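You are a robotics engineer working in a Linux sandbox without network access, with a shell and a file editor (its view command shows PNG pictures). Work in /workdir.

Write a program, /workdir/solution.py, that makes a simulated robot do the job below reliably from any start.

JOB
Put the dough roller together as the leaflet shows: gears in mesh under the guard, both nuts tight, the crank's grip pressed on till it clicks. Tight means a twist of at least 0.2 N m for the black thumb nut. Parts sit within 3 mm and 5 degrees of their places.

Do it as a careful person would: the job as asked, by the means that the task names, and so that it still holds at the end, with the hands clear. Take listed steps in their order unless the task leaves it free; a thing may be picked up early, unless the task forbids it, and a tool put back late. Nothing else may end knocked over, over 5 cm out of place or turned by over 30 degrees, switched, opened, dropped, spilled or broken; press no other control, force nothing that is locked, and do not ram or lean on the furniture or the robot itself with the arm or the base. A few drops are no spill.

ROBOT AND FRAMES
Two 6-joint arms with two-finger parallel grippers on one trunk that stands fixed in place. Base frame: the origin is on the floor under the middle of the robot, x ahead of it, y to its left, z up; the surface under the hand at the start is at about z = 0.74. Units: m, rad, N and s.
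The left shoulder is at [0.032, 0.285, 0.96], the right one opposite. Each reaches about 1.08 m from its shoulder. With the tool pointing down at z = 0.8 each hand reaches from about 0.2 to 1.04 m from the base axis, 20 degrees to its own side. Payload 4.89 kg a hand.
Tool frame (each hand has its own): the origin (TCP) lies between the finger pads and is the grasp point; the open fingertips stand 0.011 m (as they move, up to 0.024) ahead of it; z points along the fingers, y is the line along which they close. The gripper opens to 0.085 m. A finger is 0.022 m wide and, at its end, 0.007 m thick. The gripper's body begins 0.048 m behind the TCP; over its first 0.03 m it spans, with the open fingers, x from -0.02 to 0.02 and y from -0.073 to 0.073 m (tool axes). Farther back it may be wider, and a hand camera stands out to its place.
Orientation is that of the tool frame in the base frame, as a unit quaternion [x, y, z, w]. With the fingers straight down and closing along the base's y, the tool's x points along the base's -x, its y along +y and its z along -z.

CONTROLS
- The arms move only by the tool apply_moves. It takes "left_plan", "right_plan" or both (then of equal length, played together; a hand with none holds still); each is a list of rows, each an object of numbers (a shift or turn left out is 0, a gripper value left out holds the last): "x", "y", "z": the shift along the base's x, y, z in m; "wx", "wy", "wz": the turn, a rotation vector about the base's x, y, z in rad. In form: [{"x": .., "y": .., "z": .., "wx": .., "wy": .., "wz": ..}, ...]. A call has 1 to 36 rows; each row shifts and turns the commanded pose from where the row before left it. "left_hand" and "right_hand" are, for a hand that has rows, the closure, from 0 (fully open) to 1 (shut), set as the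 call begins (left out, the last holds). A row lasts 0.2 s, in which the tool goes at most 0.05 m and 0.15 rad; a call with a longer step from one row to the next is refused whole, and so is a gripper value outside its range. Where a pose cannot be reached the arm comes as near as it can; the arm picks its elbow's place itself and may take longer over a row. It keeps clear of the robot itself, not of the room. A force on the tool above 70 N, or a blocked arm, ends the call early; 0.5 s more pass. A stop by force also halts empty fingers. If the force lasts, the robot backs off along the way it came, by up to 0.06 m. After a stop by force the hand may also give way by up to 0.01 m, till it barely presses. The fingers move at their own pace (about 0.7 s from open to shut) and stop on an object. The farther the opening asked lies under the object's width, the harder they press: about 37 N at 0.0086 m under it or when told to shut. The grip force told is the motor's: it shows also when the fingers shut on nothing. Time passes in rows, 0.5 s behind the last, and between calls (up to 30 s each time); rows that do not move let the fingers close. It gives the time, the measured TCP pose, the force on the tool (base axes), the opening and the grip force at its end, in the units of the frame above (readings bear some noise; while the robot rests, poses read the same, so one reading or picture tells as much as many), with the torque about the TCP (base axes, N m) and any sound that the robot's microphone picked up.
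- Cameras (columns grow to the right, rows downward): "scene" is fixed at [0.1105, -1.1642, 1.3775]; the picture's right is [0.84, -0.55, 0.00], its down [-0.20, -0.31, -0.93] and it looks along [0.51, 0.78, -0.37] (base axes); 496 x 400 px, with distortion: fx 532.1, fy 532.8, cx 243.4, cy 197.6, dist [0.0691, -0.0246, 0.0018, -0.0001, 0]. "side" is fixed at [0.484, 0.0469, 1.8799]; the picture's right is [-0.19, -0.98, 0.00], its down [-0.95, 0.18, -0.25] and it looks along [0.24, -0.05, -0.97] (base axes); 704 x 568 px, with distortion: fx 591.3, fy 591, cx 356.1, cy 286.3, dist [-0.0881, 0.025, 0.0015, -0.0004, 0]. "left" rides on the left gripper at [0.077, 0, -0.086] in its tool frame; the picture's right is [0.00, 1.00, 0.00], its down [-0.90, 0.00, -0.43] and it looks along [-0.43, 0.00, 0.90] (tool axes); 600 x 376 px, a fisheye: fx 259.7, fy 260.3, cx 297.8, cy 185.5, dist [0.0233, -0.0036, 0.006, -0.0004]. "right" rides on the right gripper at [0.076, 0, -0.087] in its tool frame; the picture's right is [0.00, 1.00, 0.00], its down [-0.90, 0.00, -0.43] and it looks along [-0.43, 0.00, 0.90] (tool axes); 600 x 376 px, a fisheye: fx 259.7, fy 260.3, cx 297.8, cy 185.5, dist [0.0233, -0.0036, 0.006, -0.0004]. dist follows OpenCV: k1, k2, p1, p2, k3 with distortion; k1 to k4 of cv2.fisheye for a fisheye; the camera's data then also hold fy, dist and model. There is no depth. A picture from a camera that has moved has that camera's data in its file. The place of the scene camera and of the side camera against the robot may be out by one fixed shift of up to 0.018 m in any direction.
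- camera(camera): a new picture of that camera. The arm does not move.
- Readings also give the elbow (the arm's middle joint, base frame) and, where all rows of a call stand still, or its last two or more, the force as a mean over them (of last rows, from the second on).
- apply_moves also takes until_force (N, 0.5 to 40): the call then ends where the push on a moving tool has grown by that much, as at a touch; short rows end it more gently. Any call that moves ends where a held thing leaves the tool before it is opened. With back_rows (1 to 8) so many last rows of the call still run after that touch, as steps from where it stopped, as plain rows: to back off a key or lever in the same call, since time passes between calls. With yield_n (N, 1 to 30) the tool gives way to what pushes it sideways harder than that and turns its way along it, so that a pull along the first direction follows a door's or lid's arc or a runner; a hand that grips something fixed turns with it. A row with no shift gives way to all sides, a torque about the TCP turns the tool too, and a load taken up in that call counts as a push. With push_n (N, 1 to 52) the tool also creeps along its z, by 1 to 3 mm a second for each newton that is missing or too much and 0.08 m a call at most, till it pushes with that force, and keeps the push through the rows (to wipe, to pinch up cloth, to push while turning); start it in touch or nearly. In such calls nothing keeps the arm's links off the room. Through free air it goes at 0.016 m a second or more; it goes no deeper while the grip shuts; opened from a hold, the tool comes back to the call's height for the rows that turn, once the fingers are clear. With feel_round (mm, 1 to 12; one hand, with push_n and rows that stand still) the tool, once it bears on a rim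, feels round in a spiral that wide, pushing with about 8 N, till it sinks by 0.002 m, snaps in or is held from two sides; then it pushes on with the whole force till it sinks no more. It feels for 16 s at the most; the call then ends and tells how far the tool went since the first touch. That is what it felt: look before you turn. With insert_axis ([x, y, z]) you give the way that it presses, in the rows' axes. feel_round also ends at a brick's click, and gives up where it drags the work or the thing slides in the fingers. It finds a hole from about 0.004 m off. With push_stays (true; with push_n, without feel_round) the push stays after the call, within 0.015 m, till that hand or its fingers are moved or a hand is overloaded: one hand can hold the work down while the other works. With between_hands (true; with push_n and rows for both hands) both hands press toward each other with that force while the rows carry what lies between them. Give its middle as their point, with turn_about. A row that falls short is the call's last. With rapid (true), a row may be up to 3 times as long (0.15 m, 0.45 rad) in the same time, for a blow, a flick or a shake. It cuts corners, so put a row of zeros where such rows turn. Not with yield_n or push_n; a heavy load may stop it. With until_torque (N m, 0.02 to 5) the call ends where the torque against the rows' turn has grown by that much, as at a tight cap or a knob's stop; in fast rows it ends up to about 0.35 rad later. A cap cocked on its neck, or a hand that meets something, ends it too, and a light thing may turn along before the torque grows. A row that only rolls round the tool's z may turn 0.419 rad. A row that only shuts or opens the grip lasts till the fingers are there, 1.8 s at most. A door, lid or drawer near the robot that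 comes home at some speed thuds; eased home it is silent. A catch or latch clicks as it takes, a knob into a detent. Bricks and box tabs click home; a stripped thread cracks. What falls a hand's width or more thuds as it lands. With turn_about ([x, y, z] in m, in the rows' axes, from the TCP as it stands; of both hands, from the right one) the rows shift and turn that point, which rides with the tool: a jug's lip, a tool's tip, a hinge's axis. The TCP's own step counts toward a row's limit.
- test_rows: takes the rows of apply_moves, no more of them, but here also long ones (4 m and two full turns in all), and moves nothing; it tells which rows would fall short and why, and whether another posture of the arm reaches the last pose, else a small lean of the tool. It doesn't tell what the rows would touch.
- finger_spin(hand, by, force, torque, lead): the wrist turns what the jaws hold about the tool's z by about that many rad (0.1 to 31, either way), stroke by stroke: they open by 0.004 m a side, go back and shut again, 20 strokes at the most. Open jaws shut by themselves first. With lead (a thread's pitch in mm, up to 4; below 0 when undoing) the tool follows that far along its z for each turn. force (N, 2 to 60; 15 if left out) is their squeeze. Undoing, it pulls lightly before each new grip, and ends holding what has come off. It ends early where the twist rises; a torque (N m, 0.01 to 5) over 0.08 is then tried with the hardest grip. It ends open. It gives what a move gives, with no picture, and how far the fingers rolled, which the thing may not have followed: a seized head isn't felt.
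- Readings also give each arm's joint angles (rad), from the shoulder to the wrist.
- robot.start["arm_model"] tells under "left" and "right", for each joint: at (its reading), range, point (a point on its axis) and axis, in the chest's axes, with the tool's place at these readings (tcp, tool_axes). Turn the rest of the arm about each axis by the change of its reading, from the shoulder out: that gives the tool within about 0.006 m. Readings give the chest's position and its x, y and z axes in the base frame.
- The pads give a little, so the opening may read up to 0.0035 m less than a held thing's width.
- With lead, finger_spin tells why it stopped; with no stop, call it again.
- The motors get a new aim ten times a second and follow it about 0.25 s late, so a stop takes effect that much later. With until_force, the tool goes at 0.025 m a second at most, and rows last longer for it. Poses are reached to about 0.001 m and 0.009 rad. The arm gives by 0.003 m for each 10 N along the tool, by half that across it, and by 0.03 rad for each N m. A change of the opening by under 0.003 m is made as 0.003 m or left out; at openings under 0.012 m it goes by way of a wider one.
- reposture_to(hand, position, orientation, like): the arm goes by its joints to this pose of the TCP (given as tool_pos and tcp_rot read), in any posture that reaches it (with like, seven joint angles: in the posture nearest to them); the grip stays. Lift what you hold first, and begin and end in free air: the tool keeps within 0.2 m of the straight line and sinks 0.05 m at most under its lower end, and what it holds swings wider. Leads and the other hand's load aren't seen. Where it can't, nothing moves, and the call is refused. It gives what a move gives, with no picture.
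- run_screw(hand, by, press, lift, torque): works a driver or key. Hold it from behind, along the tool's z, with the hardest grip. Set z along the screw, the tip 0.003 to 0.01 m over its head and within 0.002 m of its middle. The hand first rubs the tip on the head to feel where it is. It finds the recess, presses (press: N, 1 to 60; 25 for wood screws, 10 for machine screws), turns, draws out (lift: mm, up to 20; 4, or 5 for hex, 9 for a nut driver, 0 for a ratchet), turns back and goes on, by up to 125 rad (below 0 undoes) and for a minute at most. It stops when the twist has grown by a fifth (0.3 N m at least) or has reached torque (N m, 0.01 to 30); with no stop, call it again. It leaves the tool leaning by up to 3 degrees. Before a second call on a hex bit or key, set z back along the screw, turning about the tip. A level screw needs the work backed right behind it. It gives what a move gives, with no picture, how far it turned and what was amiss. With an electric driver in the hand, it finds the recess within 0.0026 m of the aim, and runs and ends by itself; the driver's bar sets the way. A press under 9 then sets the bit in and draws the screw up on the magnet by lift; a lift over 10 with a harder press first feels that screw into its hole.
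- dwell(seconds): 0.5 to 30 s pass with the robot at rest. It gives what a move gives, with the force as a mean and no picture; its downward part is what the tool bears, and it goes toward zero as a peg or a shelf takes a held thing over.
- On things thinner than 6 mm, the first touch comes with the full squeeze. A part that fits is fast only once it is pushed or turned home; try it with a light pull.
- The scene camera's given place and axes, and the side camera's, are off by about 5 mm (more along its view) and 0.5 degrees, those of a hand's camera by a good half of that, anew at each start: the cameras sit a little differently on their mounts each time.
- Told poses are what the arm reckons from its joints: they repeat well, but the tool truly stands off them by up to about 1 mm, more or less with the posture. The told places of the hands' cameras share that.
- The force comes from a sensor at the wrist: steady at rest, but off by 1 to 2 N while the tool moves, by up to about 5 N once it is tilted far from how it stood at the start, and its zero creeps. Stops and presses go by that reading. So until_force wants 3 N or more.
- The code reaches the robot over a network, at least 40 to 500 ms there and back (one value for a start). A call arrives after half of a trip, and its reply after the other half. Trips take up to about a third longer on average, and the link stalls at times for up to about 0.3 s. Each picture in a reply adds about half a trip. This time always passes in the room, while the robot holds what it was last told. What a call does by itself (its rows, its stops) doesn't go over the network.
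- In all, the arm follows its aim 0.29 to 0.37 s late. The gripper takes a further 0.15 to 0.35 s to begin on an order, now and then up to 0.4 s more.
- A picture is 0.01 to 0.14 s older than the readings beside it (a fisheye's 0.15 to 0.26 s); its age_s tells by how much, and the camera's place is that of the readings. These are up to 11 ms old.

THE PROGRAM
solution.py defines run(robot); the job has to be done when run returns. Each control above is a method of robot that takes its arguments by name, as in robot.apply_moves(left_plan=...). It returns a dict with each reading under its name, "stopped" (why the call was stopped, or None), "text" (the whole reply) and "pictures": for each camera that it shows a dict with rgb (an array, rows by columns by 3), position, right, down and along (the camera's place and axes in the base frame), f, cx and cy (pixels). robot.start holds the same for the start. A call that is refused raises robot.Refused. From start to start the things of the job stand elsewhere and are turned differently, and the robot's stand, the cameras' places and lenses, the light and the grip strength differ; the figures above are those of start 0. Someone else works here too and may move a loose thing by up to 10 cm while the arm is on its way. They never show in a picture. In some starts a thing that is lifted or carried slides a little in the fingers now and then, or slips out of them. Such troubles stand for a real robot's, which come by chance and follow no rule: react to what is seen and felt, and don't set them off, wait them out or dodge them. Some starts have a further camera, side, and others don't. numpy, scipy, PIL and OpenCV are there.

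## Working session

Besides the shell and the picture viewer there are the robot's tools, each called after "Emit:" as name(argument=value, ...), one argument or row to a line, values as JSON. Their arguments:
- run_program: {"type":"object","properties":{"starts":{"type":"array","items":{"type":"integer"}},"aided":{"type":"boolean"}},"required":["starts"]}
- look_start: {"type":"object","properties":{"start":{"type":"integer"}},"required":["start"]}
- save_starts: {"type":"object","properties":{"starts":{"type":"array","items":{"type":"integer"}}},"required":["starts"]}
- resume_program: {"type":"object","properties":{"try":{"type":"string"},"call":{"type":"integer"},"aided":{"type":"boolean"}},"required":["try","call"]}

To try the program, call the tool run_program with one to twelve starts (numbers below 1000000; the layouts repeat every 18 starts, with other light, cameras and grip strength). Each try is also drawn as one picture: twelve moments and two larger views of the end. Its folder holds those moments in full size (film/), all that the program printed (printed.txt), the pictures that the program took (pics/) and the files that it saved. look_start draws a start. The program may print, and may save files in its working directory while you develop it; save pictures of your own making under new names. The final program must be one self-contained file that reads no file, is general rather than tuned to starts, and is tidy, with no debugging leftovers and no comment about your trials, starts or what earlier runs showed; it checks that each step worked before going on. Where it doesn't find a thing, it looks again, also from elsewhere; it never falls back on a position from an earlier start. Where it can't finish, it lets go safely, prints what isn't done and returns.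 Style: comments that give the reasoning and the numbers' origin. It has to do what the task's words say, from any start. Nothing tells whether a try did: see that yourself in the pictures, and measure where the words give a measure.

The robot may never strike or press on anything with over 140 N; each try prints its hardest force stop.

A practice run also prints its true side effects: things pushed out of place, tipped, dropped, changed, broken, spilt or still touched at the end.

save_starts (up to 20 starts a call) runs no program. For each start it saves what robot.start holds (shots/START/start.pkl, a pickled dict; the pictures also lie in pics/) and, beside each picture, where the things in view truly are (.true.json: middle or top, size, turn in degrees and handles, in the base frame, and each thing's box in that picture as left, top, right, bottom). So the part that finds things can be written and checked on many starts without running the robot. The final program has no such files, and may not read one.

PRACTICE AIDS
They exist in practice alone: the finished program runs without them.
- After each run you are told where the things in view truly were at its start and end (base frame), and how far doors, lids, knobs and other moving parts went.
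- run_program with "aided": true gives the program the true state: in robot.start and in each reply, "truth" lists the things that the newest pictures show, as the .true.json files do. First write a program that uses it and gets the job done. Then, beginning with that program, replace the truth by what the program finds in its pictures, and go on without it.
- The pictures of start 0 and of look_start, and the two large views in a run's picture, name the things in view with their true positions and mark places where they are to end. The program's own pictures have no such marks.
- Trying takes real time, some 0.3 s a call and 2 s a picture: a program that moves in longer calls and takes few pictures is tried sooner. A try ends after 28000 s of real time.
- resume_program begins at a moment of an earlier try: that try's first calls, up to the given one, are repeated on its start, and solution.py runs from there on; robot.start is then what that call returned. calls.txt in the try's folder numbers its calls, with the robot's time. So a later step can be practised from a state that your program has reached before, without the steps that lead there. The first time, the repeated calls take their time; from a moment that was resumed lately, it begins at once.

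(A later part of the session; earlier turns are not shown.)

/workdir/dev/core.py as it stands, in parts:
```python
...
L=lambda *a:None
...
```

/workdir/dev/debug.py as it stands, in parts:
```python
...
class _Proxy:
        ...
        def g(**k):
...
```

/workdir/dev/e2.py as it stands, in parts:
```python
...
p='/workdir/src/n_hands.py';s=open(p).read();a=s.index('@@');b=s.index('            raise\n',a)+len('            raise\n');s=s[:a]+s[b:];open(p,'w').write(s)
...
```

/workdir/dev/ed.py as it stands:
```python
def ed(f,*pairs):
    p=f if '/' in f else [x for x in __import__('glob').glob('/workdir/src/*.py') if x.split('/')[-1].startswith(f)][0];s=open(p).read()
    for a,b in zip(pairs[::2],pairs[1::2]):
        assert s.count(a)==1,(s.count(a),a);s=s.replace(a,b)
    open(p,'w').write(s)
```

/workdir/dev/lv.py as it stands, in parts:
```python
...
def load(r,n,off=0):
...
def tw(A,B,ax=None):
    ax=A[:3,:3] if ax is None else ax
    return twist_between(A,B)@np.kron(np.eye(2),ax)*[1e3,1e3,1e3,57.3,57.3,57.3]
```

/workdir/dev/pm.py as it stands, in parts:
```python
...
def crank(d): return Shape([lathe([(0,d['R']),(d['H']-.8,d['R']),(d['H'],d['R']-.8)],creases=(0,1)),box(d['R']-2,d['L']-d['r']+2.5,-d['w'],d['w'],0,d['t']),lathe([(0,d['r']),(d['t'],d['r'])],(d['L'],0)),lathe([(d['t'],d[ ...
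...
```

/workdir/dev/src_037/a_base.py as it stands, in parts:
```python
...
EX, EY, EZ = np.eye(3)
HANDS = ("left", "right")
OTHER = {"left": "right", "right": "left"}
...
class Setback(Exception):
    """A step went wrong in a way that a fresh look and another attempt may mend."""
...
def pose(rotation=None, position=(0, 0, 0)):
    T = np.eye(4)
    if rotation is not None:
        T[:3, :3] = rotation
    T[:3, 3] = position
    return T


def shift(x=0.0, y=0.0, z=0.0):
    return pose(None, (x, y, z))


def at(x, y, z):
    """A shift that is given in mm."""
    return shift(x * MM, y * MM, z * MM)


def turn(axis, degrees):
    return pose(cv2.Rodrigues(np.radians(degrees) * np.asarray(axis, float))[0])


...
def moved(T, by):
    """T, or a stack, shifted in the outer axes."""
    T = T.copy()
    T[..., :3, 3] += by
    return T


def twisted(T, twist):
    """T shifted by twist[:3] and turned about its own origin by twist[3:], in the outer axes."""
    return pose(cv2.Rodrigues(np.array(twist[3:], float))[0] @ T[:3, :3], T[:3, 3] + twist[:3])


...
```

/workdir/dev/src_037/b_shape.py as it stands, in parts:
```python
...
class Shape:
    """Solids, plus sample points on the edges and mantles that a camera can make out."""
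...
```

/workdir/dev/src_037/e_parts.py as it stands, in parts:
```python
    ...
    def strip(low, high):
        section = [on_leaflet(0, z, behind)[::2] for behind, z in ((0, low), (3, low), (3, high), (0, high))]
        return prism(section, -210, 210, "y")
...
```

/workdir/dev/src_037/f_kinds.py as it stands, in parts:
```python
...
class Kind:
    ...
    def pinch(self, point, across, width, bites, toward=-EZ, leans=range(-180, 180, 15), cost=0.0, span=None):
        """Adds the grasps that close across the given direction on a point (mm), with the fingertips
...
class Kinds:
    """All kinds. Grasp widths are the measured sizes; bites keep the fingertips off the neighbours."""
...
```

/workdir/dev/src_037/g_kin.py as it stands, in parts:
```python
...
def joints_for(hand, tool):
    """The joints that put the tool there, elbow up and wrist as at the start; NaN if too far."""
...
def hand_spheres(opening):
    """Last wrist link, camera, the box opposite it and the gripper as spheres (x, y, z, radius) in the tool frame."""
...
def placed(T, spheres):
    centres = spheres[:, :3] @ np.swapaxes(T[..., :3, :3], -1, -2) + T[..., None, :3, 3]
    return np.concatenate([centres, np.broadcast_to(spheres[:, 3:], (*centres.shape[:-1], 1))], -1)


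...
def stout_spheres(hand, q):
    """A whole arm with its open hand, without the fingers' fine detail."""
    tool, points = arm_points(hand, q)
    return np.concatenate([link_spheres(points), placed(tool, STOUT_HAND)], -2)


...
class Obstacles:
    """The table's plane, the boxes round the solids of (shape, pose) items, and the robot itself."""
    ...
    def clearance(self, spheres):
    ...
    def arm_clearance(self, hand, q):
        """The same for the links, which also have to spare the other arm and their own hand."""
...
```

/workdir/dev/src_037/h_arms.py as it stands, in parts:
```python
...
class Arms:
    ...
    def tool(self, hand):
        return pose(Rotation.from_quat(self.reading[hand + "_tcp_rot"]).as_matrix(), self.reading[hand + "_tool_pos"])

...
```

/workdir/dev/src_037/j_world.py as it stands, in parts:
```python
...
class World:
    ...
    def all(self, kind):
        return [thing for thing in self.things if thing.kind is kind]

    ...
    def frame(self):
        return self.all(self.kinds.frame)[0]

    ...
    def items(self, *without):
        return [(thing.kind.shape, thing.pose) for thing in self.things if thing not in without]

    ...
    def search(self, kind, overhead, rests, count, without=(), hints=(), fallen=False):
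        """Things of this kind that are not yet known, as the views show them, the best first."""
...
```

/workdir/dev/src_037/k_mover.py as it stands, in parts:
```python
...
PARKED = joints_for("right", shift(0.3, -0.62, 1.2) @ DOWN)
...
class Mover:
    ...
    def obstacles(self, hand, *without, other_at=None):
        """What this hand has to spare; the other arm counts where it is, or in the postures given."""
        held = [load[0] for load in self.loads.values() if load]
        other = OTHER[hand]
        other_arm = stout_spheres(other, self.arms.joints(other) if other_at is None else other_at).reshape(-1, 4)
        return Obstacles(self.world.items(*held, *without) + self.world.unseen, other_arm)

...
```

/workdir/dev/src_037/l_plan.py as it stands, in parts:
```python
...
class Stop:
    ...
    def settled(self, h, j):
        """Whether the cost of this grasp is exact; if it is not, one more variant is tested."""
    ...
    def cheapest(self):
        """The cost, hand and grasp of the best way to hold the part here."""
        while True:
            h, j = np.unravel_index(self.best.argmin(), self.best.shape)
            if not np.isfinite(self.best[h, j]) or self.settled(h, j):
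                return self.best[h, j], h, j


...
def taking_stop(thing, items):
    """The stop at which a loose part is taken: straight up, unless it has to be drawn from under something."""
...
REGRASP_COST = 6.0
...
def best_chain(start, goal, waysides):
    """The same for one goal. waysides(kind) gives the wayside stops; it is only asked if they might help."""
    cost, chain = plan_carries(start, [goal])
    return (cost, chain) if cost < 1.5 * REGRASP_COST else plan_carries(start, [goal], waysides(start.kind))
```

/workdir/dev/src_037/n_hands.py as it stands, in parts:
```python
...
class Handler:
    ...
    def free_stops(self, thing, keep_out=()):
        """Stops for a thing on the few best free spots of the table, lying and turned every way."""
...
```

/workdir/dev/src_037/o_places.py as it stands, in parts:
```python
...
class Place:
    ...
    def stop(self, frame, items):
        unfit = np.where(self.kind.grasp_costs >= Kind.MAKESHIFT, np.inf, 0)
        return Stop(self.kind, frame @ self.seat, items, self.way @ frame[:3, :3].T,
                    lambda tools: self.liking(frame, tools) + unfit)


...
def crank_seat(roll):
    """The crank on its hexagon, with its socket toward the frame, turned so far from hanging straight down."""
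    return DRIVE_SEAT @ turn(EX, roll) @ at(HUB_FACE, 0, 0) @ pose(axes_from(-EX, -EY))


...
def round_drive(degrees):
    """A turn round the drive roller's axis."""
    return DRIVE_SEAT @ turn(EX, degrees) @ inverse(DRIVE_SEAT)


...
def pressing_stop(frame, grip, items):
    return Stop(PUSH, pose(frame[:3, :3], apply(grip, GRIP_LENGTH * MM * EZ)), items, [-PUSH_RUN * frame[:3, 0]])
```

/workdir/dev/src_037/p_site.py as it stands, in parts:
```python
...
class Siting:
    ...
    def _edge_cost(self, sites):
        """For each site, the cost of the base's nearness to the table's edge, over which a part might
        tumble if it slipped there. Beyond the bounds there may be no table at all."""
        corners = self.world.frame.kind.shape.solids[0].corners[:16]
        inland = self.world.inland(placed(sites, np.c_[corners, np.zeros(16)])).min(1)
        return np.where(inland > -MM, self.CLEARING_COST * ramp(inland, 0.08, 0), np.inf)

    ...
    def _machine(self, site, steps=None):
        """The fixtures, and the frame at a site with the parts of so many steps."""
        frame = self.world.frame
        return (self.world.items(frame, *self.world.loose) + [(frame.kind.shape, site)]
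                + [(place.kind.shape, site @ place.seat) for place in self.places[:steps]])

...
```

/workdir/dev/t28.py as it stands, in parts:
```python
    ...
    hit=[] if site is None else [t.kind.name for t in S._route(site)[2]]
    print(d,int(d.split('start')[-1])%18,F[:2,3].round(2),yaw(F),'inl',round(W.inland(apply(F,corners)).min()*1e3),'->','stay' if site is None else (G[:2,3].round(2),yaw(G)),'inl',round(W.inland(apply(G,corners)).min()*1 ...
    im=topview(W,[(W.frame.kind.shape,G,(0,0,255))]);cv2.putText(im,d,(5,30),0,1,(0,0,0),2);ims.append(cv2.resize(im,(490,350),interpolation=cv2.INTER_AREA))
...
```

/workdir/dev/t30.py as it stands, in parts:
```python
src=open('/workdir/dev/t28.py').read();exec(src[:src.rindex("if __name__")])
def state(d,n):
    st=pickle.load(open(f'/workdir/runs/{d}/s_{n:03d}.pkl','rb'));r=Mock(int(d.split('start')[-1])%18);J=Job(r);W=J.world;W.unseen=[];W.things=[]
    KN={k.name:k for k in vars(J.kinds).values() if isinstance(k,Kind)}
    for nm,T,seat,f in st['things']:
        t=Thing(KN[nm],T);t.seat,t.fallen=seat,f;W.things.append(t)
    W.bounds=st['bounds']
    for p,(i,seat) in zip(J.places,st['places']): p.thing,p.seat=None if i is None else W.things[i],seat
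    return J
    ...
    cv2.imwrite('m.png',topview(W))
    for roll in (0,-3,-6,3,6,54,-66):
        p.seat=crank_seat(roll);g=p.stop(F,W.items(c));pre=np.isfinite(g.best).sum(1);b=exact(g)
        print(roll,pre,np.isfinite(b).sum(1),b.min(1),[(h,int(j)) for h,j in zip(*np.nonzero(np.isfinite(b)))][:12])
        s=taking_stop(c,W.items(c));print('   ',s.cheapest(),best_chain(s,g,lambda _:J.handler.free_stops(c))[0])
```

View /workdir/runs/037_start129/film.png

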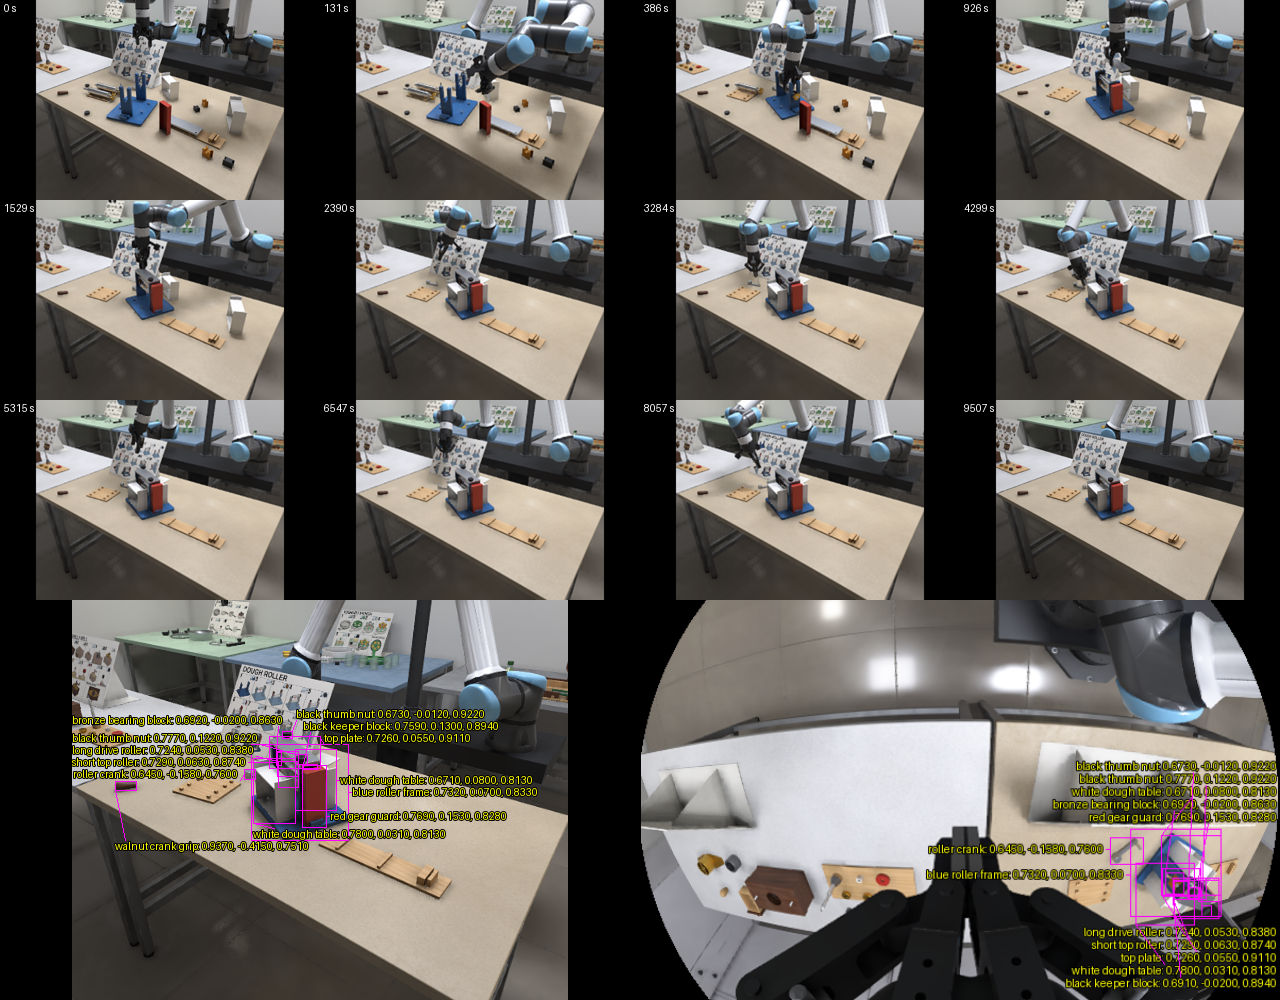

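```bash
cd /workdir/dev; cat ../src/g_kin* | sed -n 60,175p; cat > t31.py <<'E'
src=open('/workdir/dev/t30.py').read();exec(src[:src.rindex("if __name__")])
J=state('037_start129',511);W=J.world;F=W.frame.pose;c=W.all(J.kinds.crank)[0];p=J.crank_place
for roll in (0,-6):
  p.seat=crank_seat(roll);g=p.stop(F,W.items(c))
  for h in (0,1):
    for j in np.nonzero(np.isfinite(g.best[h]))[0][::2]:
        hand=HANDS[h];tool=g.pose@g.kind.grasps[j];ob=g.obstacles[hand]
        carried=np.array([moved(tool,by) for by in [*g.way,np.zeros(3)]]+[tool@shift(z=-.045)])
        q=joints_for(hand,carried)
        lf=W.all(J.kinds.leaflet)[0]
        print(roll,hand,j,'lean',round(np.degrees(np.arccos(-tool[2,2]))),'cost',round(float(g.best[h,j]),1),'hand',round(ob.clearance(placed(carried,hand_spheres(g.kind.widths[j])))*1e3,1),'arm',[round(ob.arm_clearance(hand,x[None])*1e3) for x in q],'noleaf',round(Obstacles(W.items(c,lf),stout_spheres(OTHER[hand],PARKED)).arm_clearance(hand,q)*1e3))
E
python3 t31.py
```

```text
        span = np.hypot(centre[..., :1], centre[..., 1:2])
        heading = np.arctan2(centre[..., 1:2], centre[..., :1]) - np.arcsin(WRIST_SIDE / span)
        out, side = arm_plane(heading)
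        pitch = np.arctan2(-dot(z, out), -z[..., 2:])
        drop, below = np.cos(pitch) * out - np.sin(pitch) * EZ, -np.sin(pitch) * out - np.cos(pitch) * EZ
        wrist = centre - WRIST_DROP * drop
        r, h = dot(wrist, out), wrist[..., 2:]
        fold = np.arccos((r * r + h * h - UPPER_ARM ** 2 - FOREARM ** 2) / (2 * UPPER_ARM * FOREARM))
    shoulder = np.arctan2(r, h) - np.arctan2(FOREARM * np.sin(fold), UPPER_ARM + FOREARM * np.cos(fold))
    bend = np.arccos(np.clip(dot(z, side), -1, 1))
    roll = np.arctan2(dot(x, np.sin(bend) * side - np.cos(bend) * below), -dot(x, drop))
    return np.concatenate([heading, shoulder, fold, shoulder + fold - pitch, bend, roll], -1)


def strain(q):
    """0 for a comfortable posture, growing toward the joints' limits, infinite beyond them."""
    room = np.nan_to_num(np.minimum(q - JOINT_LOW, JOINT_HIGH - q), nan=-1.0)
    return np.where(room.min(-1) > 0, (np.maximum(0, 1 - room / 0.4) ** 2).sum(-1), np.inf)


@functools.lru_cache
def hand_spheres(opening):
    """Last wrist link, camera, the box opposite it and the gripper as spheres (x, y, z, radius) in the tool frame."""
    inner, tip = opening / MM / 2, finger_lead(opening) / MM
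    rows = [(0, 0, z, 42) for z in range(-115, -250, -30)]
    rows += [(82, 0, -98, 26), (58, 0, -118, 15), (0, 0, -80, 20)]
    rows += [(-44, y, z, 15) for y in (-8, 8) for z in (-100, -118)]
    for s in (1, -1):
        rows += [(x, s * (inner + 3.7), z, 3.7) for x in (-7.3, 0, 7.3)
                 for z in np.linspace(tip - 33.8, tip - 3.7, 5)]
        rows += [(x, s * (inner + y), tip - 0.5, 0.5) for x in (-10.5, 10.5) for y in (0.5, 6.5)]
        rows += [(0, s * (inner + 9), tip - back, 6) for back in (25, 35)]
        rows += [(x, s * (inner + y), tip - back, 7.5) for x in (-6.5, 6.5) for y, back in ((16, 46), (25.5, 51))]
        rows += [(x, s * (13 + t * (inner - 5.5)), -77.5 + t * (tip + 33), 6.5)
                 for x in (-13, 0, 13) for t in np.linspace(0, 1, 5)]
        rows += [(0, s * (55 + inner / 6), -64 - inner * 0.56, 14), (0, s * 35, -85, 20),
                 (0, s * (40 + inner * 0.6), -55 - inner * 0.2, 13)]
    return np.array(rows, float) * MM


def placed(T, spheres):
    centres = spheres[:, :3] @ np.swapaxes(T[..., :3, :3], -1, -2) + T[..., None, :3, 3]
    return np.concatenate([centres, np.broadcast_to(spheres[:, 3:], (*centres.shape[:-1], 1))], -1)


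def link_spheres(points):
    """The arm's links as spheres, a few mm stouter than they look in the pictures."""
    links = [(0, 1, 0.065, 7), (2, 3, 0.05, 9), (4, 5, 0.046, 4), (5, 6, 0.046, 4)]
    centres = np.concatenate([np.linspace(points[..., a, :], points[..., b, :], count, axis=-2)
                              for a, b, _, count in links], -2)
    radii = np.concatenate([np.full((count, 1), radius) for _, _, radius, count in links])
    return np.concatenate([centres, np.broadcast_to(radii, (*centres.shape[:-1], 1))], -1)


def stout_spheres(hand, q):
    """A whole arm with its open hand, without the fingers' fine detail."""
    tool, points = arm_points(hand, q)
    return np.concatenate([link_spheres(points), placed(tool, STOUT_HAND)], -2)


def sphere_gap(a, b):
    apart = np.linalg.norm(a[..., :, None, :3] - b[..., None, :, :3], axis=-1)
    return (apart - a[..., :, None, 3] - b[..., None, :, 3]).min()


STOUT_HAND = np.r_[[row for row in hand_spheres(0.05) if row[3] > 0.012], [(0, 0, -0.015, 0.04)]]


class Obstacles:
    """The table's plane, the boxes round the solids of (shape, pose) items, and the robot itself."""

    # The robot keeps clear of itself and would stop short of a pose that comes nearer than this.
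    ARM_GAP = 0.02
    # Its bench and its trunk, as large as test_rows makes them out to be.
    BODY = Shape([box(-300, 170, -600, 600, 0, 810), box(-250, 150, -90, 90, 810, 1500)], step=500)
    # Clearances are told up to this much.
    RANGE = 0.06

    def __init__(self, items, other_arm=None, room=True):
        """With room false, the items are all that there is."""
        self.floor, self.other_arm = FLOOR if room else -np.inf, other_arm
        frames, halves = [], []
        for shape, T in items + [(self.BODY, np.eye(4))] * room:
            frames += [T @ shift(*middle) for middle, _ in shape.boxes]
            halves += [half for _, half in shape.boxes]
        frames, self.halves = np.array(frames, np.float32), np.array(halves, np.float32)
        self.axes, self.middles = frames[:, :3, :3], frames[:, :3, 3]
        self.extents = np.einsum("bij,bj->bi", np.abs(self.axes), self.halves)

    def clearance(self, spheres):
        spheres = spheres.reshape(-1, 4).astype(np.float32)
        centres, radii = spheres[:, :3], spheres[:, 3]
        gap = min(self.RANGE, (centres[:, 2] - radii).min() - self.floor)
        low, high = (centres - radii[:, None]).min(0), (centres + radii[:, None]).max(0)
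        near = ((self.middles + self.extents > low - gap) & (self.middles - self.extents < high + gap)).all(1)
        if gap > 0 and near.any():
            axes = self.axes[near]
            offsets = centres @ np.concatenate(axes, 1) - np.einsum("bi,bij->bj", self.middles[near], axes).ravel()
            squares = np.maximum(np.abs(offsets) - self.halves[near].ravel(), 0) ** 2
            distances = np.sqrt((squares[:, 0::3] + squares[:, 1::3] + squares[:, 2::3]).min(1))
            gap = min(gap, (distances - radii).min())
        return gap

    def arm_clearance(self, hand, q):
        """The same for the links, which also have to spare the other arm and their own hand."""
        if not np.isfinite(strain(q)).all():
            return -1.0
        tool, points = arm_points(hand, q)
        links, stout = link_spheres(points), placed(tool, STOUT_HAND)
        gap = min(self.clearance(links), sphere_gap(links[..., :12, :], stout) - self.ARM_GAP)
        if self.other_arm is not None:
            gap = min(gap, sphere_gap(np.concatenate([links, stout], -2), self.other_arm) - self.ARM_GAP)
        return gap
0 left 0 lean 30 cost 2.1 hand 5.8 arm [-6, 2, 10, 2] noleaf -6
0 left 2 lean 30 cost 1.7 hand 5.7 arm [-5, 3, 11, 3] noleaf -5
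0 left 4 lean 30 cost 1.3 hand 5.8 arm [-5, 4, 12, 3] noleaf -5
0 left 6 lean 30 cost 0.9 hand 4.6 arm [-4, 4, 12, 4] noleaf -4
0 left 8 lean 45 cost 2.6 hand 5.8 arm [-20, -13, -6, -17] noleaf -20
0 left 10 lean 45 cost 2.2 hand 5.2 arm [-19, -12, -5, -16] noleaf -19
0 left 12 lean 45 cost 1.7 hand 4.7 arm [-19, -11, -4, -15] noleaf -19
0 left 14 lean 45 cost 1.4 hand 4.1 arm [-18, -10, -3, -15] noleaf -18
0 left 16 lean 60 cost 3.3 hand 5.8 arm [-23, -18, -13, -23] noleaf -23
0 left 18 lean 60 cost 2.9 hand 5.8 arm [-23, -18, -12, -22] noleaf -23
0 left 20 lean 60 cost 2.4 hand 3.3 arm [-22, -17, -11, -21] noleaf -22
0 left 22 lean 60 cost 2.1 hand 2.5 arm [-21, -16, -10, -21] noleaf -21
0 right 0 lean 30 cost 2.1 hand 5.8 arm [21, 31, 39, 52] noleaf 60
0 right 2 lean 30 cost 1.7 hand 5.7 arm [21, 30, 38, 50] noleaf 60
0 right 4 lean 30 cost 1.3 hand 5.8 arm [20, 30, 36, 49] noleaf 60
0 right 6 lean 30 cost 0.9 hand 4.6 arm [20, 28, 35, 47] noleaf 60
0 right 8 lean 45 cost 2.6 hand 5.8 arm [-19, -8, -3, 2] noleaf 60
0 right 10 lean 45 cost 2.2 hand 5.2 arm [-18, -9, -4, 1] noleaf 60
0 right 12 lean 45 cost 1.7 hand 4.7 arm [-17, -11, -5, 0] noleaf 60
0 right 14 lean 45 cost 1.4 hand 4.1 arm [-16, -12, -6, 0] noleaf 60
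0 right 16 lean 60 cost 3.2 hand 5.8 arm [-46, -46, -38, -39] noleaf 60
0 right 18 lean 60 cost 2.8 hand 5.8 arm [-46, -46, -37, -37] noleaf 60
0 right 20 lean 60 cost 2.4 hand 3.3 arm [-46, -46, -35, -36] noleaf 60
0 right 22 lean 60 cost 2.0 hand 2.5 arm [-46, -46, -34, -35] noleaf 60
-6 left 0 lean 31 cost 2.1 hand 5.3 arm [-9, -1, 7, 0] noleaf -9
-6 left 2 lean 31 cost 1.8 hand 4.7 arm [-9, 0, 8, 1] noleaf -9
-6 left 4 lean 31 cost 1.3 hand 4.8 arm [-8, 1, 9, 1] noleaf -8
-6 left 6 lean 31 cost 0.9 hand 4.6 arm [-8, 1, 9, 2] noleaf -8
-6 left 8 lean 45 cost 2.6 hand 5.6 arm [-26, -18, -10, -22] noleaf -26
-6 left 10 lean 45 cost 2.2 hand 4.9 arm [-25, -17, -9, -21] noleaf -25
-6 left 12 lean 45 cost 1.7 hand 3.2 arm [-24, -16, -8, -20] noleaf -24
-6 left 14 lean 45 cost 1.4 hand 3.4 arm [-23, -15, -7, -19] noleaf -23
-6 left 16 lean 60 cost 3.3 hand 5.6 arm [-29, -24, -18, -31] noleaf -31
-6 left 18 lean 60 cost 2.9 hand 5.4 arm [-29, -24, -17, -30] noleaf -30
-6 left 20 lean 60 cost 2.5 hand 3.1 arm [-28, -22, -16, -29] noleaf -29
-6 left 22 lean 60 cost 2.1 hand 0.9 arm [-27, -22, -15, -28] noleaf -28
-6 right 0 lean 31 cost 2.1 hand 5.3 arm [0, 10, 19, 28] noleaf 60
-6 right 2 lean 31 cost 1.8 hand 4.7 arm [0, 10, 18, 27] noleaf 60
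-6 right 4 lean 31 cost 1.3 hand 4.8 arm [0, 10, 16, 25] noleaf 60
-6 right 6 lean 31 cost 0.9 hand 4.6 arm [1, 8, 15, 24] noleaf 60
-6 right 8 lean 45 cost 2.6 hand 5.6 arm [-33, -22, -19, -17] noleaf 60
-6 right 10 lean 45 cost 2.2 hand 4.9 arm [-32, -24, -20, -18] noleaf 60
-6 right 12 lean 45 cost 1.7 hand 3.2 arm [-30, -26, -21, -19] noleaf 60
-6 right 14 lean 45 cost 1.4 hand 3.4 arm [-29, -28, -21, -19] noleaf 60
-6 right 16 lean 60 cost 3.2 hand 5.6 arm [-49, -46, -46, -46] noleaf 60
-6 right 18 lean 60 cost 2.8 hand 5.4 arm [-50, -46, -44, -46] noleaf 60
-6 right 20 lean 60 cost 2.4 hand 3.1 arm [-49, -46, -42, -45] noleaf 60
-6 right 22 lean 60 cost 2.0 hand 0.9 arm [-47, -46, -41, -44] noleaf 60
```

```bash
cd /workdir; for d in runs/03[0-7]_*; do grep -h "hexagon roll" $d/log.txt 2>/dev/null | head -1 | awk '{printf "%s ", $4}'; done; echo; cat > dev/t32.py <<'E'
from lv import *
import re
# how far the frame came to stand from its site
for d in sorted(glob.glob('/workdir/runs/03[3-7]_*')):
    if not os.path.exists(d+'/log.txt'): continue
    m=re.search(r'SITE \[(.*?)\] \[(.*?)\]',open(d+'/log.txt').read())
    ss=sorted(glob.glob(d+'/s_*.pkl'),key=lambda f:int(f.split('_')[-1][:-4]))
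    F=[[T for nm,T,*_ in pickle.load(open(f,'rb'))['things'] if nm=='frame'][0] for f in (ss[0],ss[1],ss[-4],ss[-1])]
    want=twisted(F[0],np.r_[np.array(m[1].split(),float)/1e3,np.radians(np.array(m[2].split(),float))]) if m else F[0]
    print(d[-12:],bool(m),*[tw(want,G)[[0,1,5]].round(1) for G in F[1:]])
E
cd dev; python3 t32.py; sed -n 1,58p ../src/g_kin*
```

```text
-10.5 -6.0 -6.0 -6.0 0.0 9.0 6.0 -10.5 -13.5 -4.5 3.0 -10.5 7.5 6.0 -7.5 -7.5 -6.0 -6.0 -9.0 10.5 -10.5 -1.5 -7.5 -7.5 -9.0 9.0 -10.5 -6.0 -7.5 6.0 -6.0 -3.0 -6.0 12.0 -6.0 10.5 -13.5 4.5 6.0 -7.5 -6.0 12.0 15.0 -6.0 7.5 12.0 -10.5 -4.5 4.5 -6.0 -6.0 -7.5 -1.5 -9.0 4.5 6.0 7.5 -4.5 4.5 7.5 -9.0 7.5 -6.0 
/033_start20 False [ 0.8  0.9 -0.1] [-0.2  0.1  0.2] [-0.7  0.  -0. ]
/033_start25 False [-0.4 -0.8  0. ] [-0.6 -0.7 -0. ] [ 0.1 -0.5  0. ]
/033_start31 True [ 0.9 -0.3  0.2] [1.1 0.2 0.3] [0.8 0.4 0.3]
/033_start44 False [-0.   0.6 -0.1] [ 0.   0.4 -0.1] [0.1 0.6 0.1]
/033_start47 False [-0.2  0.7  0. ] [ 0.5 -0.6 -0.1] [-0.   0.1  0.1]
/033_start51 False [-0.3  0.9  0.1] [ 0.4 -0.6 -0.1] [-1.1  0.1 -0. ]
/033_start52 False [0.3 0.6 0. ] [-0.1 -0.6 -0. ] [-0.1 -0.6  0.2]
/033_start55 False [-0.2 -0.1 -0. ] [-0.8  0.3  0.1] [0.2 0.  0.1]
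/033_start85 True [ 1.1 -0.9 -0.4] [ 0.9 -0.9 -0.2] [ 1.2 -1.  -0.3]
/033_start86 False [ 0.3 -0.6 -0. ] [ 0.3  0.8 -0. ] [-0.2 -0.7 -0.1]
034_start100 True [-1.2  2.9  0.1] [-1.6  3.2  0.2] [-0.9  3.   0.3]
034_start102 True [ 0.   0.7 -0.1] [ 0.9  2.9 -0.3] [ 1.1  2.7 -0. ]
034_start107 True [ 1.1  0.2 -0. ] [0.7 0.4 0.1] [0.9 0.6 0.1]
/034_start89 True [ 0.5  1.2 -0.1] [0.2 1.1 0. ] [ 0.1  1.5 -0. ]
/034_start90 True [ 0.3 -1.2 -0.2] [-1.5 -0.2 -0. ] [ 0.  -1.2 -0.1]
/034_start91 False [-0.4  0.1 -0. ] [-0.2 -0.3  0.1] [-0.   0.2  0.2]
/034_start92 False [0.8 0.2 0. ] [0.1 0.4 0.1] [-0.3 -0.2  0.1]
/034_start93 True [-1.   2.5  0.5] [-1.1  3.8  0.7] [-1.1  2.1  0.3]
/034_start94 False [-0.5 -0.1 -0.1] [-0.   0.1  0. ] [-0.7  0.1  0.1]
/034_start95 True [-1.5  1.7  0.1] [-1.5  0.2  0.3] [-1.8  1.5  0.5]
/034_start96 True [-0.6 -0.   0.1] [-0.6  0.3  0.1] [-0.9 -0.1 -0. ]
/034_start99 False [-0.3  0.  -0.1] [-0.3  0.2  0.1] [ 0.6 -0.5  0.3]
/035_start99 False [0. 0. 0.] [0. 0. 0.] [0. 0. 0.]
036_start101 False [0.  0.8 0. ] [-0.4 -1.1 -0. ] [0.6 0.2 0. ]
036_start103 True [-1.5  2.2  0. ] [-1.1  2.3 -0. ] [-1.4  2.5  0.1]
036_start104 False [-0.4 -0.1 -0.1] [ 0.7  0.5 -0. ] [-1.2 -0.5  0.1]
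036_start105 False [-0.2  0.   0. ] [ 0.5  0.9 -0.1] [ 0.2 -0.3  0. ]
036_start106 False [ 0.1  0.3 -0. ] [ 0.2 -0.5 -0. ] [ 0.8 -0.7  0.1]
036_start108 True [ 0.8  0.8 -0.1] [ 0.5  1.3 -0.1] [ 0.6  0.8 -0. ]
036_start109 False [-0.1  0.  -0. ] [ 0.7 -0.5  0. ] [-0.1  0.   0.1]
036_start110 False [ 1.  -0.1 -0. ] [0.5 0.7 0.1] [-0.1  0.1  0. ]
036_start111 True [-0.2  1.4  0.7] [-1.5  1.   0.7] [-1.4  0.8  0.6]
036_start112 False [ 1.1 -0.1  0. ] [1.1 0.1 0.1] [0.3 0.6 0.2]
/036_start97 False [-0.4  0.2 -0. ] [-0.7 -0.9  0. ] [-0.2  0.6  0.2]
/036_start98 False [-0.2 -0.5 -0. ] [-0.5  0.2  0.2] [-0.1 -0.   0.1]
037_start113 True [-0.6  1.2  0.1] [-0.5  2.   0.3] [-0.4  1.6  0.3]
037_start114 True [-0.1  2.9 -0.1] [-0.4  2.8 -0.2] [-0.2  2.6 -0. ]
037_start115 False [-0.3  0.6  0. ] [ 0.8 -0.5 -0.1] [-0.2  1.8 -0. ]
037_start116 False [ 0.5 -0.2 -0. ] [ 0.3 -0.3  0.1] [ 0.7 -0.   0. ]
037_start117 False [-0.6 -0.2 -0. ] [0.4 0.6 0.1] [0.7 0.1 0. ]
037_start118 True [1.8 0.9 0.4] [2.1 0.7 0.5] [1.7 1.  0.3]
037_start119 False [ 0.4 -0.7  0. ] [-0.7  0.8  0. ] [ 0.4 -0.8  0. ]
037_start120 True [-1.2  1.8  0.4] [-2.1  0.6  0.5] [-1.7  1.3  0.2]
037_start121 True [ 0.9  0.9 -0.1] [ 0.6  1.3 -0.1] [ 1.   1.  -0.2]
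037_start125 True [ 0.8  1.1 -0.2] [ 1.1  0.8 -0. ] [ 1.4  0.5 -0.3]
037_start126 True [-1.4  0.8 -0.6] [-1.9  0.7 -0.4] [-1.5  0.1 -0.8]
037_start129 True [ 0.1  1.5 -0.3] [-0.6  1.4 -0.3] [ 0.7  1.  -0.2]


# ---------------------------------------------------------------------------------------------
# The arms' geometry, and what they would hit. These functions take stacks of poses or joints.
# ---------------------------------------------------------------------------------------------

# Link lengths and the right arm's base as robot.start["arm_model"] gives them. The left arm is
# the right one's mirror image. Joints are counted without the dummy third reading.
UPPER_ARM, FOREARM, WRIST_SIDE, WRIST_DROP, HAND_LENGTH = 0.425, 0.392, 0.134, 0.100, 0.242
ARM_BASE = np.array([0.06, -0.42, 0.96])
MIRROR = {"left": np.diag([1.0, -1, 1, 1]), "right": np.eye(4)}
# Inside the true ranges by a margin, and clear of the straight elbow and the straight wrist,
# where small tool moves take large joint moves.
JOINT_LOW = np.array([-1.6, -1.4, 0.28, -1.05, 0.3, -2.98])
JOINT_HIGH = np.array([1.9, 1.8, 2.75, 4.6, np.pi - 0.3, 2.98])
# The hand camera's nominal place: 76 mm to the side, 86 mm back, pitched by 25.5 degrees.
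CAMERA_ON_TOOL = shift(0.076, 0, -0.086) @ turn(EY, -25.5) @ turn(EZ, 90)
FULL_OPENING = 0.085
DOWN = turn(EY, 180)


def dot(a, b):
    return (a * b).sum(-1, keepdims=True)


def arm_plane(heading):
    """The level directions along and across the plane in which the arm folds."""
    return np.cos(heading) * EX + np.sin(heading) * EY, np.cos(heading) * EY - np.sin(heading) * EX


def arm_points(hand, q):
    """The tool's pose, and the shoulder, elbow and wrist points of the links' centre lines."""
    heading, shoulder, fold, wrist_pitch, bend, roll = np.split(np.asarray(q), 6, -1)
    out, side = arm_plane(heading)
    pitch = shoulder + fold - wrist_pitch
    elbow = ARM_BASE + UPPER_ARM * (np.sin(shoulder) * out + np.cos(shoulder) * EZ)
    wrist = elbow + FOREARM * (np.sin(shoulder + fold) * out + np.cos(shoulder + fold) * EZ)
    drop, below = np.cos(pitch) * out - np.sin(pitch) * EZ, -np.sin(pitch) * out - np.cos(pitch) * EZ
    centre = wrist + WRIST_SIDE * side + WRIST_DROP * drop
    z = np.cos(bend) * side + np.sin(bend) * below
    across = np.sin(bend) * side - np.cos(bend) * below
    x, y = np.sin(roll) * across - np.cos(roll) * drop, np.cos(roll) * across + np.sin(roll) * drop
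    tool = np.zeros((*heading.shape[:-1], 4, 4))
    tool[..., :3, :], tool[..., 3, 3] = np.stack([x, y, z, centre + HAND_LENGTH * z], -1), 1
    points = np.stack([ARM_BASE + 0.138 * side, elbow + 0.138 * side, elbow, wrist, wrist - 0.02 * side,
                       wrist + WRIST_SIDE * side - 0.02 * drop, centre], -2)
    return MIRROR[hand] @ tool @ MIRROR[hand], apply(MIRROR[hand], points)


def tool_at(hand, q):
    return arm_points(hand, q)[0]


def joints_for(hand, tool):
    """The joints that put the tool there, elbow up and wrist as at the start; NaN if too far."""
    T = MIRROR[hand] @ tool @ MIRROR[hand]
    x, z = T[..., :3, 0], T[..., :3, 2]
    centre = T[..., :3, 3] - HAND_LENGTH * z - ARM_BASE
```

```bash
cd /workdir/dev; cat > _e.py <<'E'
from ed import ed
ed('p_', '''(-150, 45, 25)

''', '''(-150, 45, 25)
    # The frame comes to stand up to 4 mm and 1 degree off its site, and the drive roller settles turned by up
    # to 15 degrees. These are such cases: x and y (mm), the frame's turn and the roller's.
    STRAYS = (5, 5, 1, 15), (5, -5, -1, -15), (-5, 5, -1, -15), (-5, -5, 1, 15)

''',
'''    def _work_cost(self, site, starts, waysides):
        """The cost of all steps with the frame at a site; infinite if one of them cannot be done."""
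        total = pressing_stop(site, site @ self.places[-1].seat, self._machine(site)).cheapest()[0]
        total += min(self._edge_cost(site[None])[0], self.CLEARING_COST)
        # The last steps are the likeliest to be out of reach.
        stops = []
        for k, place in list(enumerate(self.places))[::-1]:
            stops.append(place.stop(site, self._machine(site, k)))
            total += stops[-1].cheapest()[0] / 2
            if not np.isfinite(total):
                return np.inf
        # A part that cannot be brought as things lie now may yet be, once its neighbours are gone.
        return total + sum(np.mean([min(best_chain(start, stop, waysides)[0], 10 * REGRASP_COST)
                                    for start in starts if start.kind is stop.kind]) for stop in stops) / 2
''', '''    def _stops(self, site, roll=0):
        """The stops of the press and the steps, the last first, as those are the likeliest to be out of reach."""
        yield pressing_stop(site, site @ self.places[-1].seat, self._machine(site))
        for k, place in list(enumerate(self.places))[::-1]:
            yield place.stop(site @ round_drive(roll * (place.kind is self.world.kinds.crank)), self._machine(site, k))

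    def _work_cost(self, site, starts, waysides):
        """The cost of all steps with the frame at a site; infinite if one of them cannot be done."""
        stops = list(itertools.takewhile(lambda stop: np.isfinite(stop.cheapest()[0]), self._stops(site)))
        if len(stops) <= len(self.places):
            return np.inf
        # Each step counts with its worst case, so that none hinges on the last millimetre of room or reach.
        worst = np.max([[stop.cheapest()[0] for stop in self._stops(site @ at(x, y, 0) @ turn(EZ, yaw), roll)]
                        for x, y, yaw, roll in self.STRAYS], 0).clip(0, 5 * REGRASP_COST)
        L('  worst', worst.max()) if worst.max() > 6 else None  #DBG
        # A part that cannot be brought as things lie now may yet be, once its neighbours are gone.
        chains = [np.mean([min(best_chain(start, stop, waysides)[0], 10 * REGRASP_COST)
                           for start in starts if start.kind is stop.kind]) for stop in stops[1:]]
        return worst[0] + (sum(worst[1:]) + sum(chains)) / 2 + min(self._edge_cost(site[None])[0], self.CLEARING_COST)
''')
ed('f_', '''        # Fingertips that end near its axis would squeeze the round pin out.
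''', '''        # The hub is round, so the hand may also be rolled about it, where it has no room otherwise.
        for roll in (-15, 15):
            self.crank.pinch((0, 0, 13), turn(EZ, roll)[:3, 1], 23.9, [4, 8], leans=(-60, -45, -30), cost=6)
        # Fingertips that end near its axis would squeeze the round pin out.
''')
ed('q_', '''        world, frame = self.world, self.world.frame.pose
        spots = np.array([thing.middle''', '''        world, frame = self.world, self.world.frame.pose
        if not np.isfinite(place.stop(frame, world.items(*world.loose)).cheapest()[0]):
            raise Setback(f"no hand can get to the place of the {thing.kind.name}")
        spots = np.array([thing.middle''')
E
python3 _e.py; python3 t30.py 2>&1 | cut -c1-150; cat > t33.py <<'E'
exec(open('/workdir/dev/core.py').read())
k=Kinds().crank;body=Obstacles([(k.shape,np.eye(4))],room=False)
# the shut fingers against the crank's arm and pin alone
arm=Obstacles([(Shape(k.shape.solids[1:]),np.eye(4))],room=False)
for j in np.nonzero(k.grasp_costs>=6)[0]:
    if k.grasp_costs[j]<10: print(j,k.grasps[j][:3,2].round(2),round(arm.clearance(placed(k.grasps[j],hand_spheres(.021)))*1e3,1))
E
python3 t33.py | head -30
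```

```text
[0.73 0.05 0.74] 66 [('frame', array([0.73, 0.07, 0.83])), ('leaflet', array([ 0.47, -0.25,  0.87])), ('crank grip', array([ 0.94, -0.41,  0.75])), ('
0 [48 48] [ 0 16] [ inf 1.15] [(np.int64(1), 0), (np.int64(1), 1), (np.int64(1), 2), (np.int64(1), 3), (np.int64(1), 4), (np.int64(1), 5), (np.int64(1
    (np.float32(0.5216063), np.int64(0), np.int64(36)) 5.606593132019043
-3 [48 48] [0 8] [ inf 7.27] [(np.int64(1), 72), (np.int64(1), 73), (np.int64(1), 74), (np.int64(1), 75), (np.int64(1), 76), (np.int64(1), 77), (np.in
    (np.float32(0.5216063), np.int64(0), np.int64(36)) 23.264456033706665
-6 [48 48] [0 4] [ inf 7.16] [(np.int64(1), 72), (np.int64(1), 73), (np.int64(1), 74), (np.int64(1), 75)]
    (np.float32(0.5216063), np.int64(0), np.int64(36)) inf
3 [48 48] [ 0 16] [ inf 1.15] [(np.int64(1), 0), (np.int64(1), 1), (np.int64(1), 2), (np.int64(1), 3), (np.int64(1), 4), (np.int64(1), 5), (np.int64(1
    (np.float32(0.5216063), np.int64(0), np.int64(36)) 5.613163471221924
6 [44 48] [ 0 16] [ inf 1.16] [(np.int64(1), 0), (np.int64(1), 1), (np.int64(1), 2), (np.int64(1), 3), (np.int64(1), 4), (np.int64(1), 5), (np.int64(1
    (np.float32(0.5216063), np.int64(0), np.int64(36)) 5.637604713439941
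54 [28 44] [ 0 14] [ inf 3.17] [(np.int64(1), 0), (np.int64(1), 1), (np.int64(1), 2), (np.int64(1), 3), (np.int64(1), 4), (np.int64(1), 5), (np.int64(
    (np.float32(0.5216063), np.int64(0), np.int64(36)) 6.889573097229004
-66 [ 8 36] [ 0 24] [ inf 2.76] [(np.int64(1), 104), (np.int64(1), 105), (np.int64(1), 106), (np.int64(1), 107), (np.int64(1), 108), (np.int64(1), 109
    (np.float32(0.5216063), np.int64(0), np.int64(36)) 13.485004663467407
72 [ 0.84 -0.22 -0.5 ] 6.0
73 [ 0.84 -0.22 -0.5 ] 6.0
74 [ 0.84 -0.22 -0.5 ] 2.9
75 [ 0.84 -0.22 -0.5 ] 2.9
76 [ 0.68 -0.18 -0.71] 6.1
77 [ 0.68 -0.18 -0.71] 6.1
78 [ 0.68 -0.18 -0.71] 3.1
79 [ 0.68 -0.18 -0.71] 3.1
80 [ 0.48 -0.13 -0.87] 5.3
81 [ 0.48 -0.13 -0.87] 5.3
82 [ 0.48 -0.13 -0.87] 2.3
83 [ 0.48 -0.13 -0.87] 2.3
84 [ 0.84  0.22 -0.5 ] 6.0
85 [ 0.84  0.22 -0.5 ] 6.0
86 [ 0.84  0.22 -0.5 ] 2.9
87 [ 0.84  0.22 -0.5 ] 2.9
88 [ 0.68  0.18 -0.71] 6.1
89 [ 0.68  0.18 -0.71] 6.1
90 [ 0.68  0.18 -0.71] 3.1
91 [ 0.68  0.18 -0.71] 3.1
92 [ 0.48  0.13 -0.87] 5.3
93 [ 0.48  0.13 -0.87] 5.3
94 [ 0.48  0.13 -0.87] 2.3
95 [ 0.48  0.13 -0.87] 2.3
```

```bash
cd /workdir/dev; cat > _e.py <<'E'
from ed import ed
ed('f_', "23.9, [4, 8], leans=(-60, -45, -30), cost=6)", "23.9, [1, 4, 8], leans=(-60, -45, -30), cost=6)")
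E
python3 _e.py; sed -i 's/for roll in (0,-3,-6,3,6,54,-66)/for roll in (0,-3,-6,-10,-15,6,15)/; s/,\[(h,int(j)) for h,j in zip(\*np.nonzero(np.isfinite(b)))\]\[:12\])/)/' t30.py; python3 t30.py 2>&1 | cut -c1-150
A="037_start129 034_start93 036_start111 037_start126 037_start113 037_start114 037_start116 034_start92 034_start94 034_start91"; B="037_start118 037_start120 037_start121 037_start125 037_start117 037_start119 036_start104 036_start105 036_start106 037_start115"
sed -i "s/,hit,flush=True)/,hit,f'{time.time()-t0:.0f}s',flush=True)/" t28.py
python3 t28.py m2.png $A > d1.txt 2>&1 & python3 t28.py m3.png $B > d2.txt 2>&1; wait; cat d1.txt d2.txt
```

```text
[0.73 0.05 0.74] 66 [('frame', array([0.73, 0.07, 0.83])), ('leaflet', array([ 0.47, -0.25,  0.87])), ('crank grip', array([ 0.94, -0.41,  0.75])), ('
0 [60 60] [ 0 20] [ inf 1.15]
    (np.float32(0.5216063), np.int64(0), np.int64(36)) 5.606593132019043
-3 [60 60] [ 0 12] [ inf 7.27]
    (np.float32(0.5216063), np.int64(0), np.int64(36)) 23.264456033706665
-6 [60 60] [0 6] [ inf 7.16]
    (np.float32(0.5216063), np.int64(0), np.int64(36)) inf
-10 [60 60] [0 6] [ inf 7.03]
    (np.float32(0.5216063), np.int64(0), np.int64(36)) inf
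-15 [60 60] [0 6] [ inf 6.96]
    (np.float32(0.5216063), np.int64(0), np.int64(36)) inf
6 [52 60] [ 0 20] [ inf 1.16]
    (np.float32(0.5216063), np.int64(0), np.int64(36)) 5.637604713439941
15 [42 60] [ 0 34] [ inf 1.34]
    (np.float32(0.5216063), np.int64(0), np.int64(36)) 4.961658000946045
037_start129 3 [0.81 0.03] 16 inl 27 -> (array([0.77, 0.01]), 96) inl 110 mid 209 tables [275. 124.] work 19.7 [] 30s
034_start93 3 [0.81 0.03] 16 inl 27 -> (array([0.77, 0.01]), 96) inl 110 mid 209 tables [277. 124.] work 19.8 [] 31s
036_start111 3 [0.81 0.03] 16 inl 27 -> (array([0.77, 0.01]), 96) inl 109 mid 209 tables [276. 124.] work 19.9 [] 32s
037_start126 0 [0.78 0.03] -1 inl 119 -> (array([0.78, 0.03]), -101) inl 102 mid 220 tables [289. 137.] work 15.4 [] 24s
037_start113 5 [0.53 0.05] -1 inl 83 -> (array([0.57, 0.05]), -1) inl 123 mid 234 tables [219. 250.] work 23.4 [] 31s
037_start114 6 [0.74 0.11] -177 inl 92 -> (array([0.7 , 0.07]), -107) inl 80 mid 206 tables [287. 122.] work 14.2 [] 24s
037_start116 8 [0.44 0.08] 179 inl 42 -> stay inl 42 mid 174 tables [172. 176.] work 19.2 [] 35s
034_start92 2 [0.76 0.02] 94 inl 112 -> stay inl 112 mid 208 tables [123. 280.] work 23.9 [] 28s
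034_start94 4 [0.84 0.2 ] 102 inl 141 -> stay inl 141 mid 283 tables [209. 239.] work 27.8 [] 21s
034_start91 1 [0.65 0.03] 2 inl 83 -> stay inl 83 mid 196 tables [179. 212.] work 12.6 [] 28s
037_start118 10 [0.73 0.1 ] -163 inl 102 -> (array([0.69, 0.1 ]), 107) inl 84 mid 212 tables [132. 260.] work 16.2 [] 26s
037_start120 12 [0.77 0.09] 163 inl 67 -> (array([0.73, 0.09]), 83) inl 67 mid 181 tables [ 99. 263.] work 26.6 [] 23s
037_start121 13 [0.8  0.06] -178 inl 88 -> (array([0.74, 0.08]), -108) inl 42 mid 164 tables [246.  82.] work 21.3 [] 27s
037_start125 17 [0.54 0.08] -173 inl 129 -> (array([0.48, 0.08]), 167) inl 73 mid 214 tables [201. 224.] work 25.6 [] 37s
037_start117 9 [0.77 0.02] 83 inl 126 -> stay inl 126 mid 233 tables [149. 211.] work 17.4 [] 26s
037_start119 11 [0.79 0.01] -94 inl 98 -> stay inl 98 mid 222 tables [265. 145.] work 15.0 [] 22s
036_start104 14 [ 0.76 -0.04] -85 inl 88 -> stay inl 88 mid 197 tables [281. 114.] work 16.6 [] 26s
036_start105 15 [ 0.78 -0.05] -90 inl 109 -> stay inl 109 mid 206 tables [262. 121.] work 18.2 [] 24s
036_start106 16 [ 0.68 -0.05] -93 inl 94 -> stay inl 94 mid 202 tables [270. 118.] work 12.7 [] 28s
037_start115 7 [0.6  0.12] 26 inl 114 -> stay inl 114 mid 239 tables [204. 273.] work 18.9 [] 32s
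```

```bash
cd /workdir/dev; cat > t31.py <<'E'
src=open('/workdir/dev/t30.py').read();exec(src[:src.rindex("if __name__")])
J=state('037_start129',511);W=J.world;F=W.frame.pose;c=W.all(J.kinds.crank)[0];p=J.crank_place
def ex(s,h,js):
    out=[]
    for j in js:
        pre=s.best[h,j]
        while np.isfinite(s.best[h,j]) and not s.settled(h,j): pass
        out.append('.' if not np.isfinite(pre) else 'x' if not np.isfinite(s.best[h,j]) else 'O')
    return ''.join(out)
js=[*range(8),*range(72,78),*range(78,84)]
s=taking_stop(c,W.items(c));print('start',ex(s,1,js))
for s in J.handler.free_stops(c):
    r=ex(s,1,js)
    if r.strip('.'): print(s.pose[:3,3].round(2),yaw(s.pose),round(s.pose[2,2],1),r)
E
python3 t31.py
```

```text
start .O.O.....x.x..xxxx..
[0.42 0.08 0.74] 0 1.0 .x.x.....x.x..xxxx..
[0.42 0.06 0.74] 30 1.0 .........x.x..xxxx..
[0.43 0.05 0.74] 60 1.0 .x.x..........O.O...
[0.45 0.05 0.74] 90 1.0 .x.x.....x.x..xxxx..
[0.47 0.05 0.74] 120 1.0 .x.x.....x.x..xxxx..
[0.48 0.06 0.74] 150 1.0 .x.x.....x.x..xxxx..
[0.48 0.08 0.74] 180 1.0 .x.x.....x.x..xxxx..
[0.48 0.1  0.74] -150 1.0 .........x.x..OOOO..
[0.47 0.11 0.74] -120 1.0 ...............x.x..
[0.45 0.11 0.74] -90 1.0 .x.x..........xxxx..
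[0.43 0.11 0.74] -60 1.0 .x.x.....x.x..xxxx..
[0.42 0.1  0.74] -30 1.0 .x.x.....x.x..xxxx..
[0.48 0.26 0.74] 0 1.0 .x.x.....x.x..xxxx..
[0.48 0.24 0.74] 30 1.0 .x.x.....x.x..xxxx..
[0.49 0.23 0.74] 60 1.0 .x.x..........x.x...
[0.51 0.23 0.74] 90 1.0 .x.x.....x.x..xxxx..
[0.53 0.23 0.74] 120 1.0 .x.x.....x.x..xxxx..
[0.54 0.24 0.74] 150 1.0 .x.x.....x.x..xxxx..
[0.48 0.28 0.74] -30 1.0 .x.x.....x.x..xxxx..
[0.58 0.36 0.74] 0 1.0 .x.x.....x.x..xxxx..
[0.58 0.34 0.74] 30 1.0 .x.x.....x.x..xxxx..
[0.59 0.33 0.74] 60 1.0 .x.x..........x.x...
[0.61 0.33 0.74] 90 1.0 .x.x.....x.x..xxxx..
[0.63 0.33 0.74] 120 1.0 .x.x.....x.x..xxxx..
[0.54 0.14 0.74] 0 1.0 .x.x.....x.x..xxxx..
[0.54 0.12 0.74] 30 1.0 .........x.x..xxxx..
[0.55 0.11 0.74] 60 1.0 .x.x..........x.x...
[0.57 0.11 0.74] 90 1.0 .x.x.....x.x..xxxx..
[0.59 0.11 0.74] 120 1.0 .x.x.....x.x..xxxx..
[0.6  0.12 0.74] 150 1.0 .x.x.....x.x..xxxx..
[0.6  0.14 0.74] 180 1.0 ..............xxxx..
[0.55 0.17 0.74] -60 1.0 .x.x..........xxxx..
[0.54 0.16 0.74] -30 1.0 .x.x.....x.x..xxxx..
```

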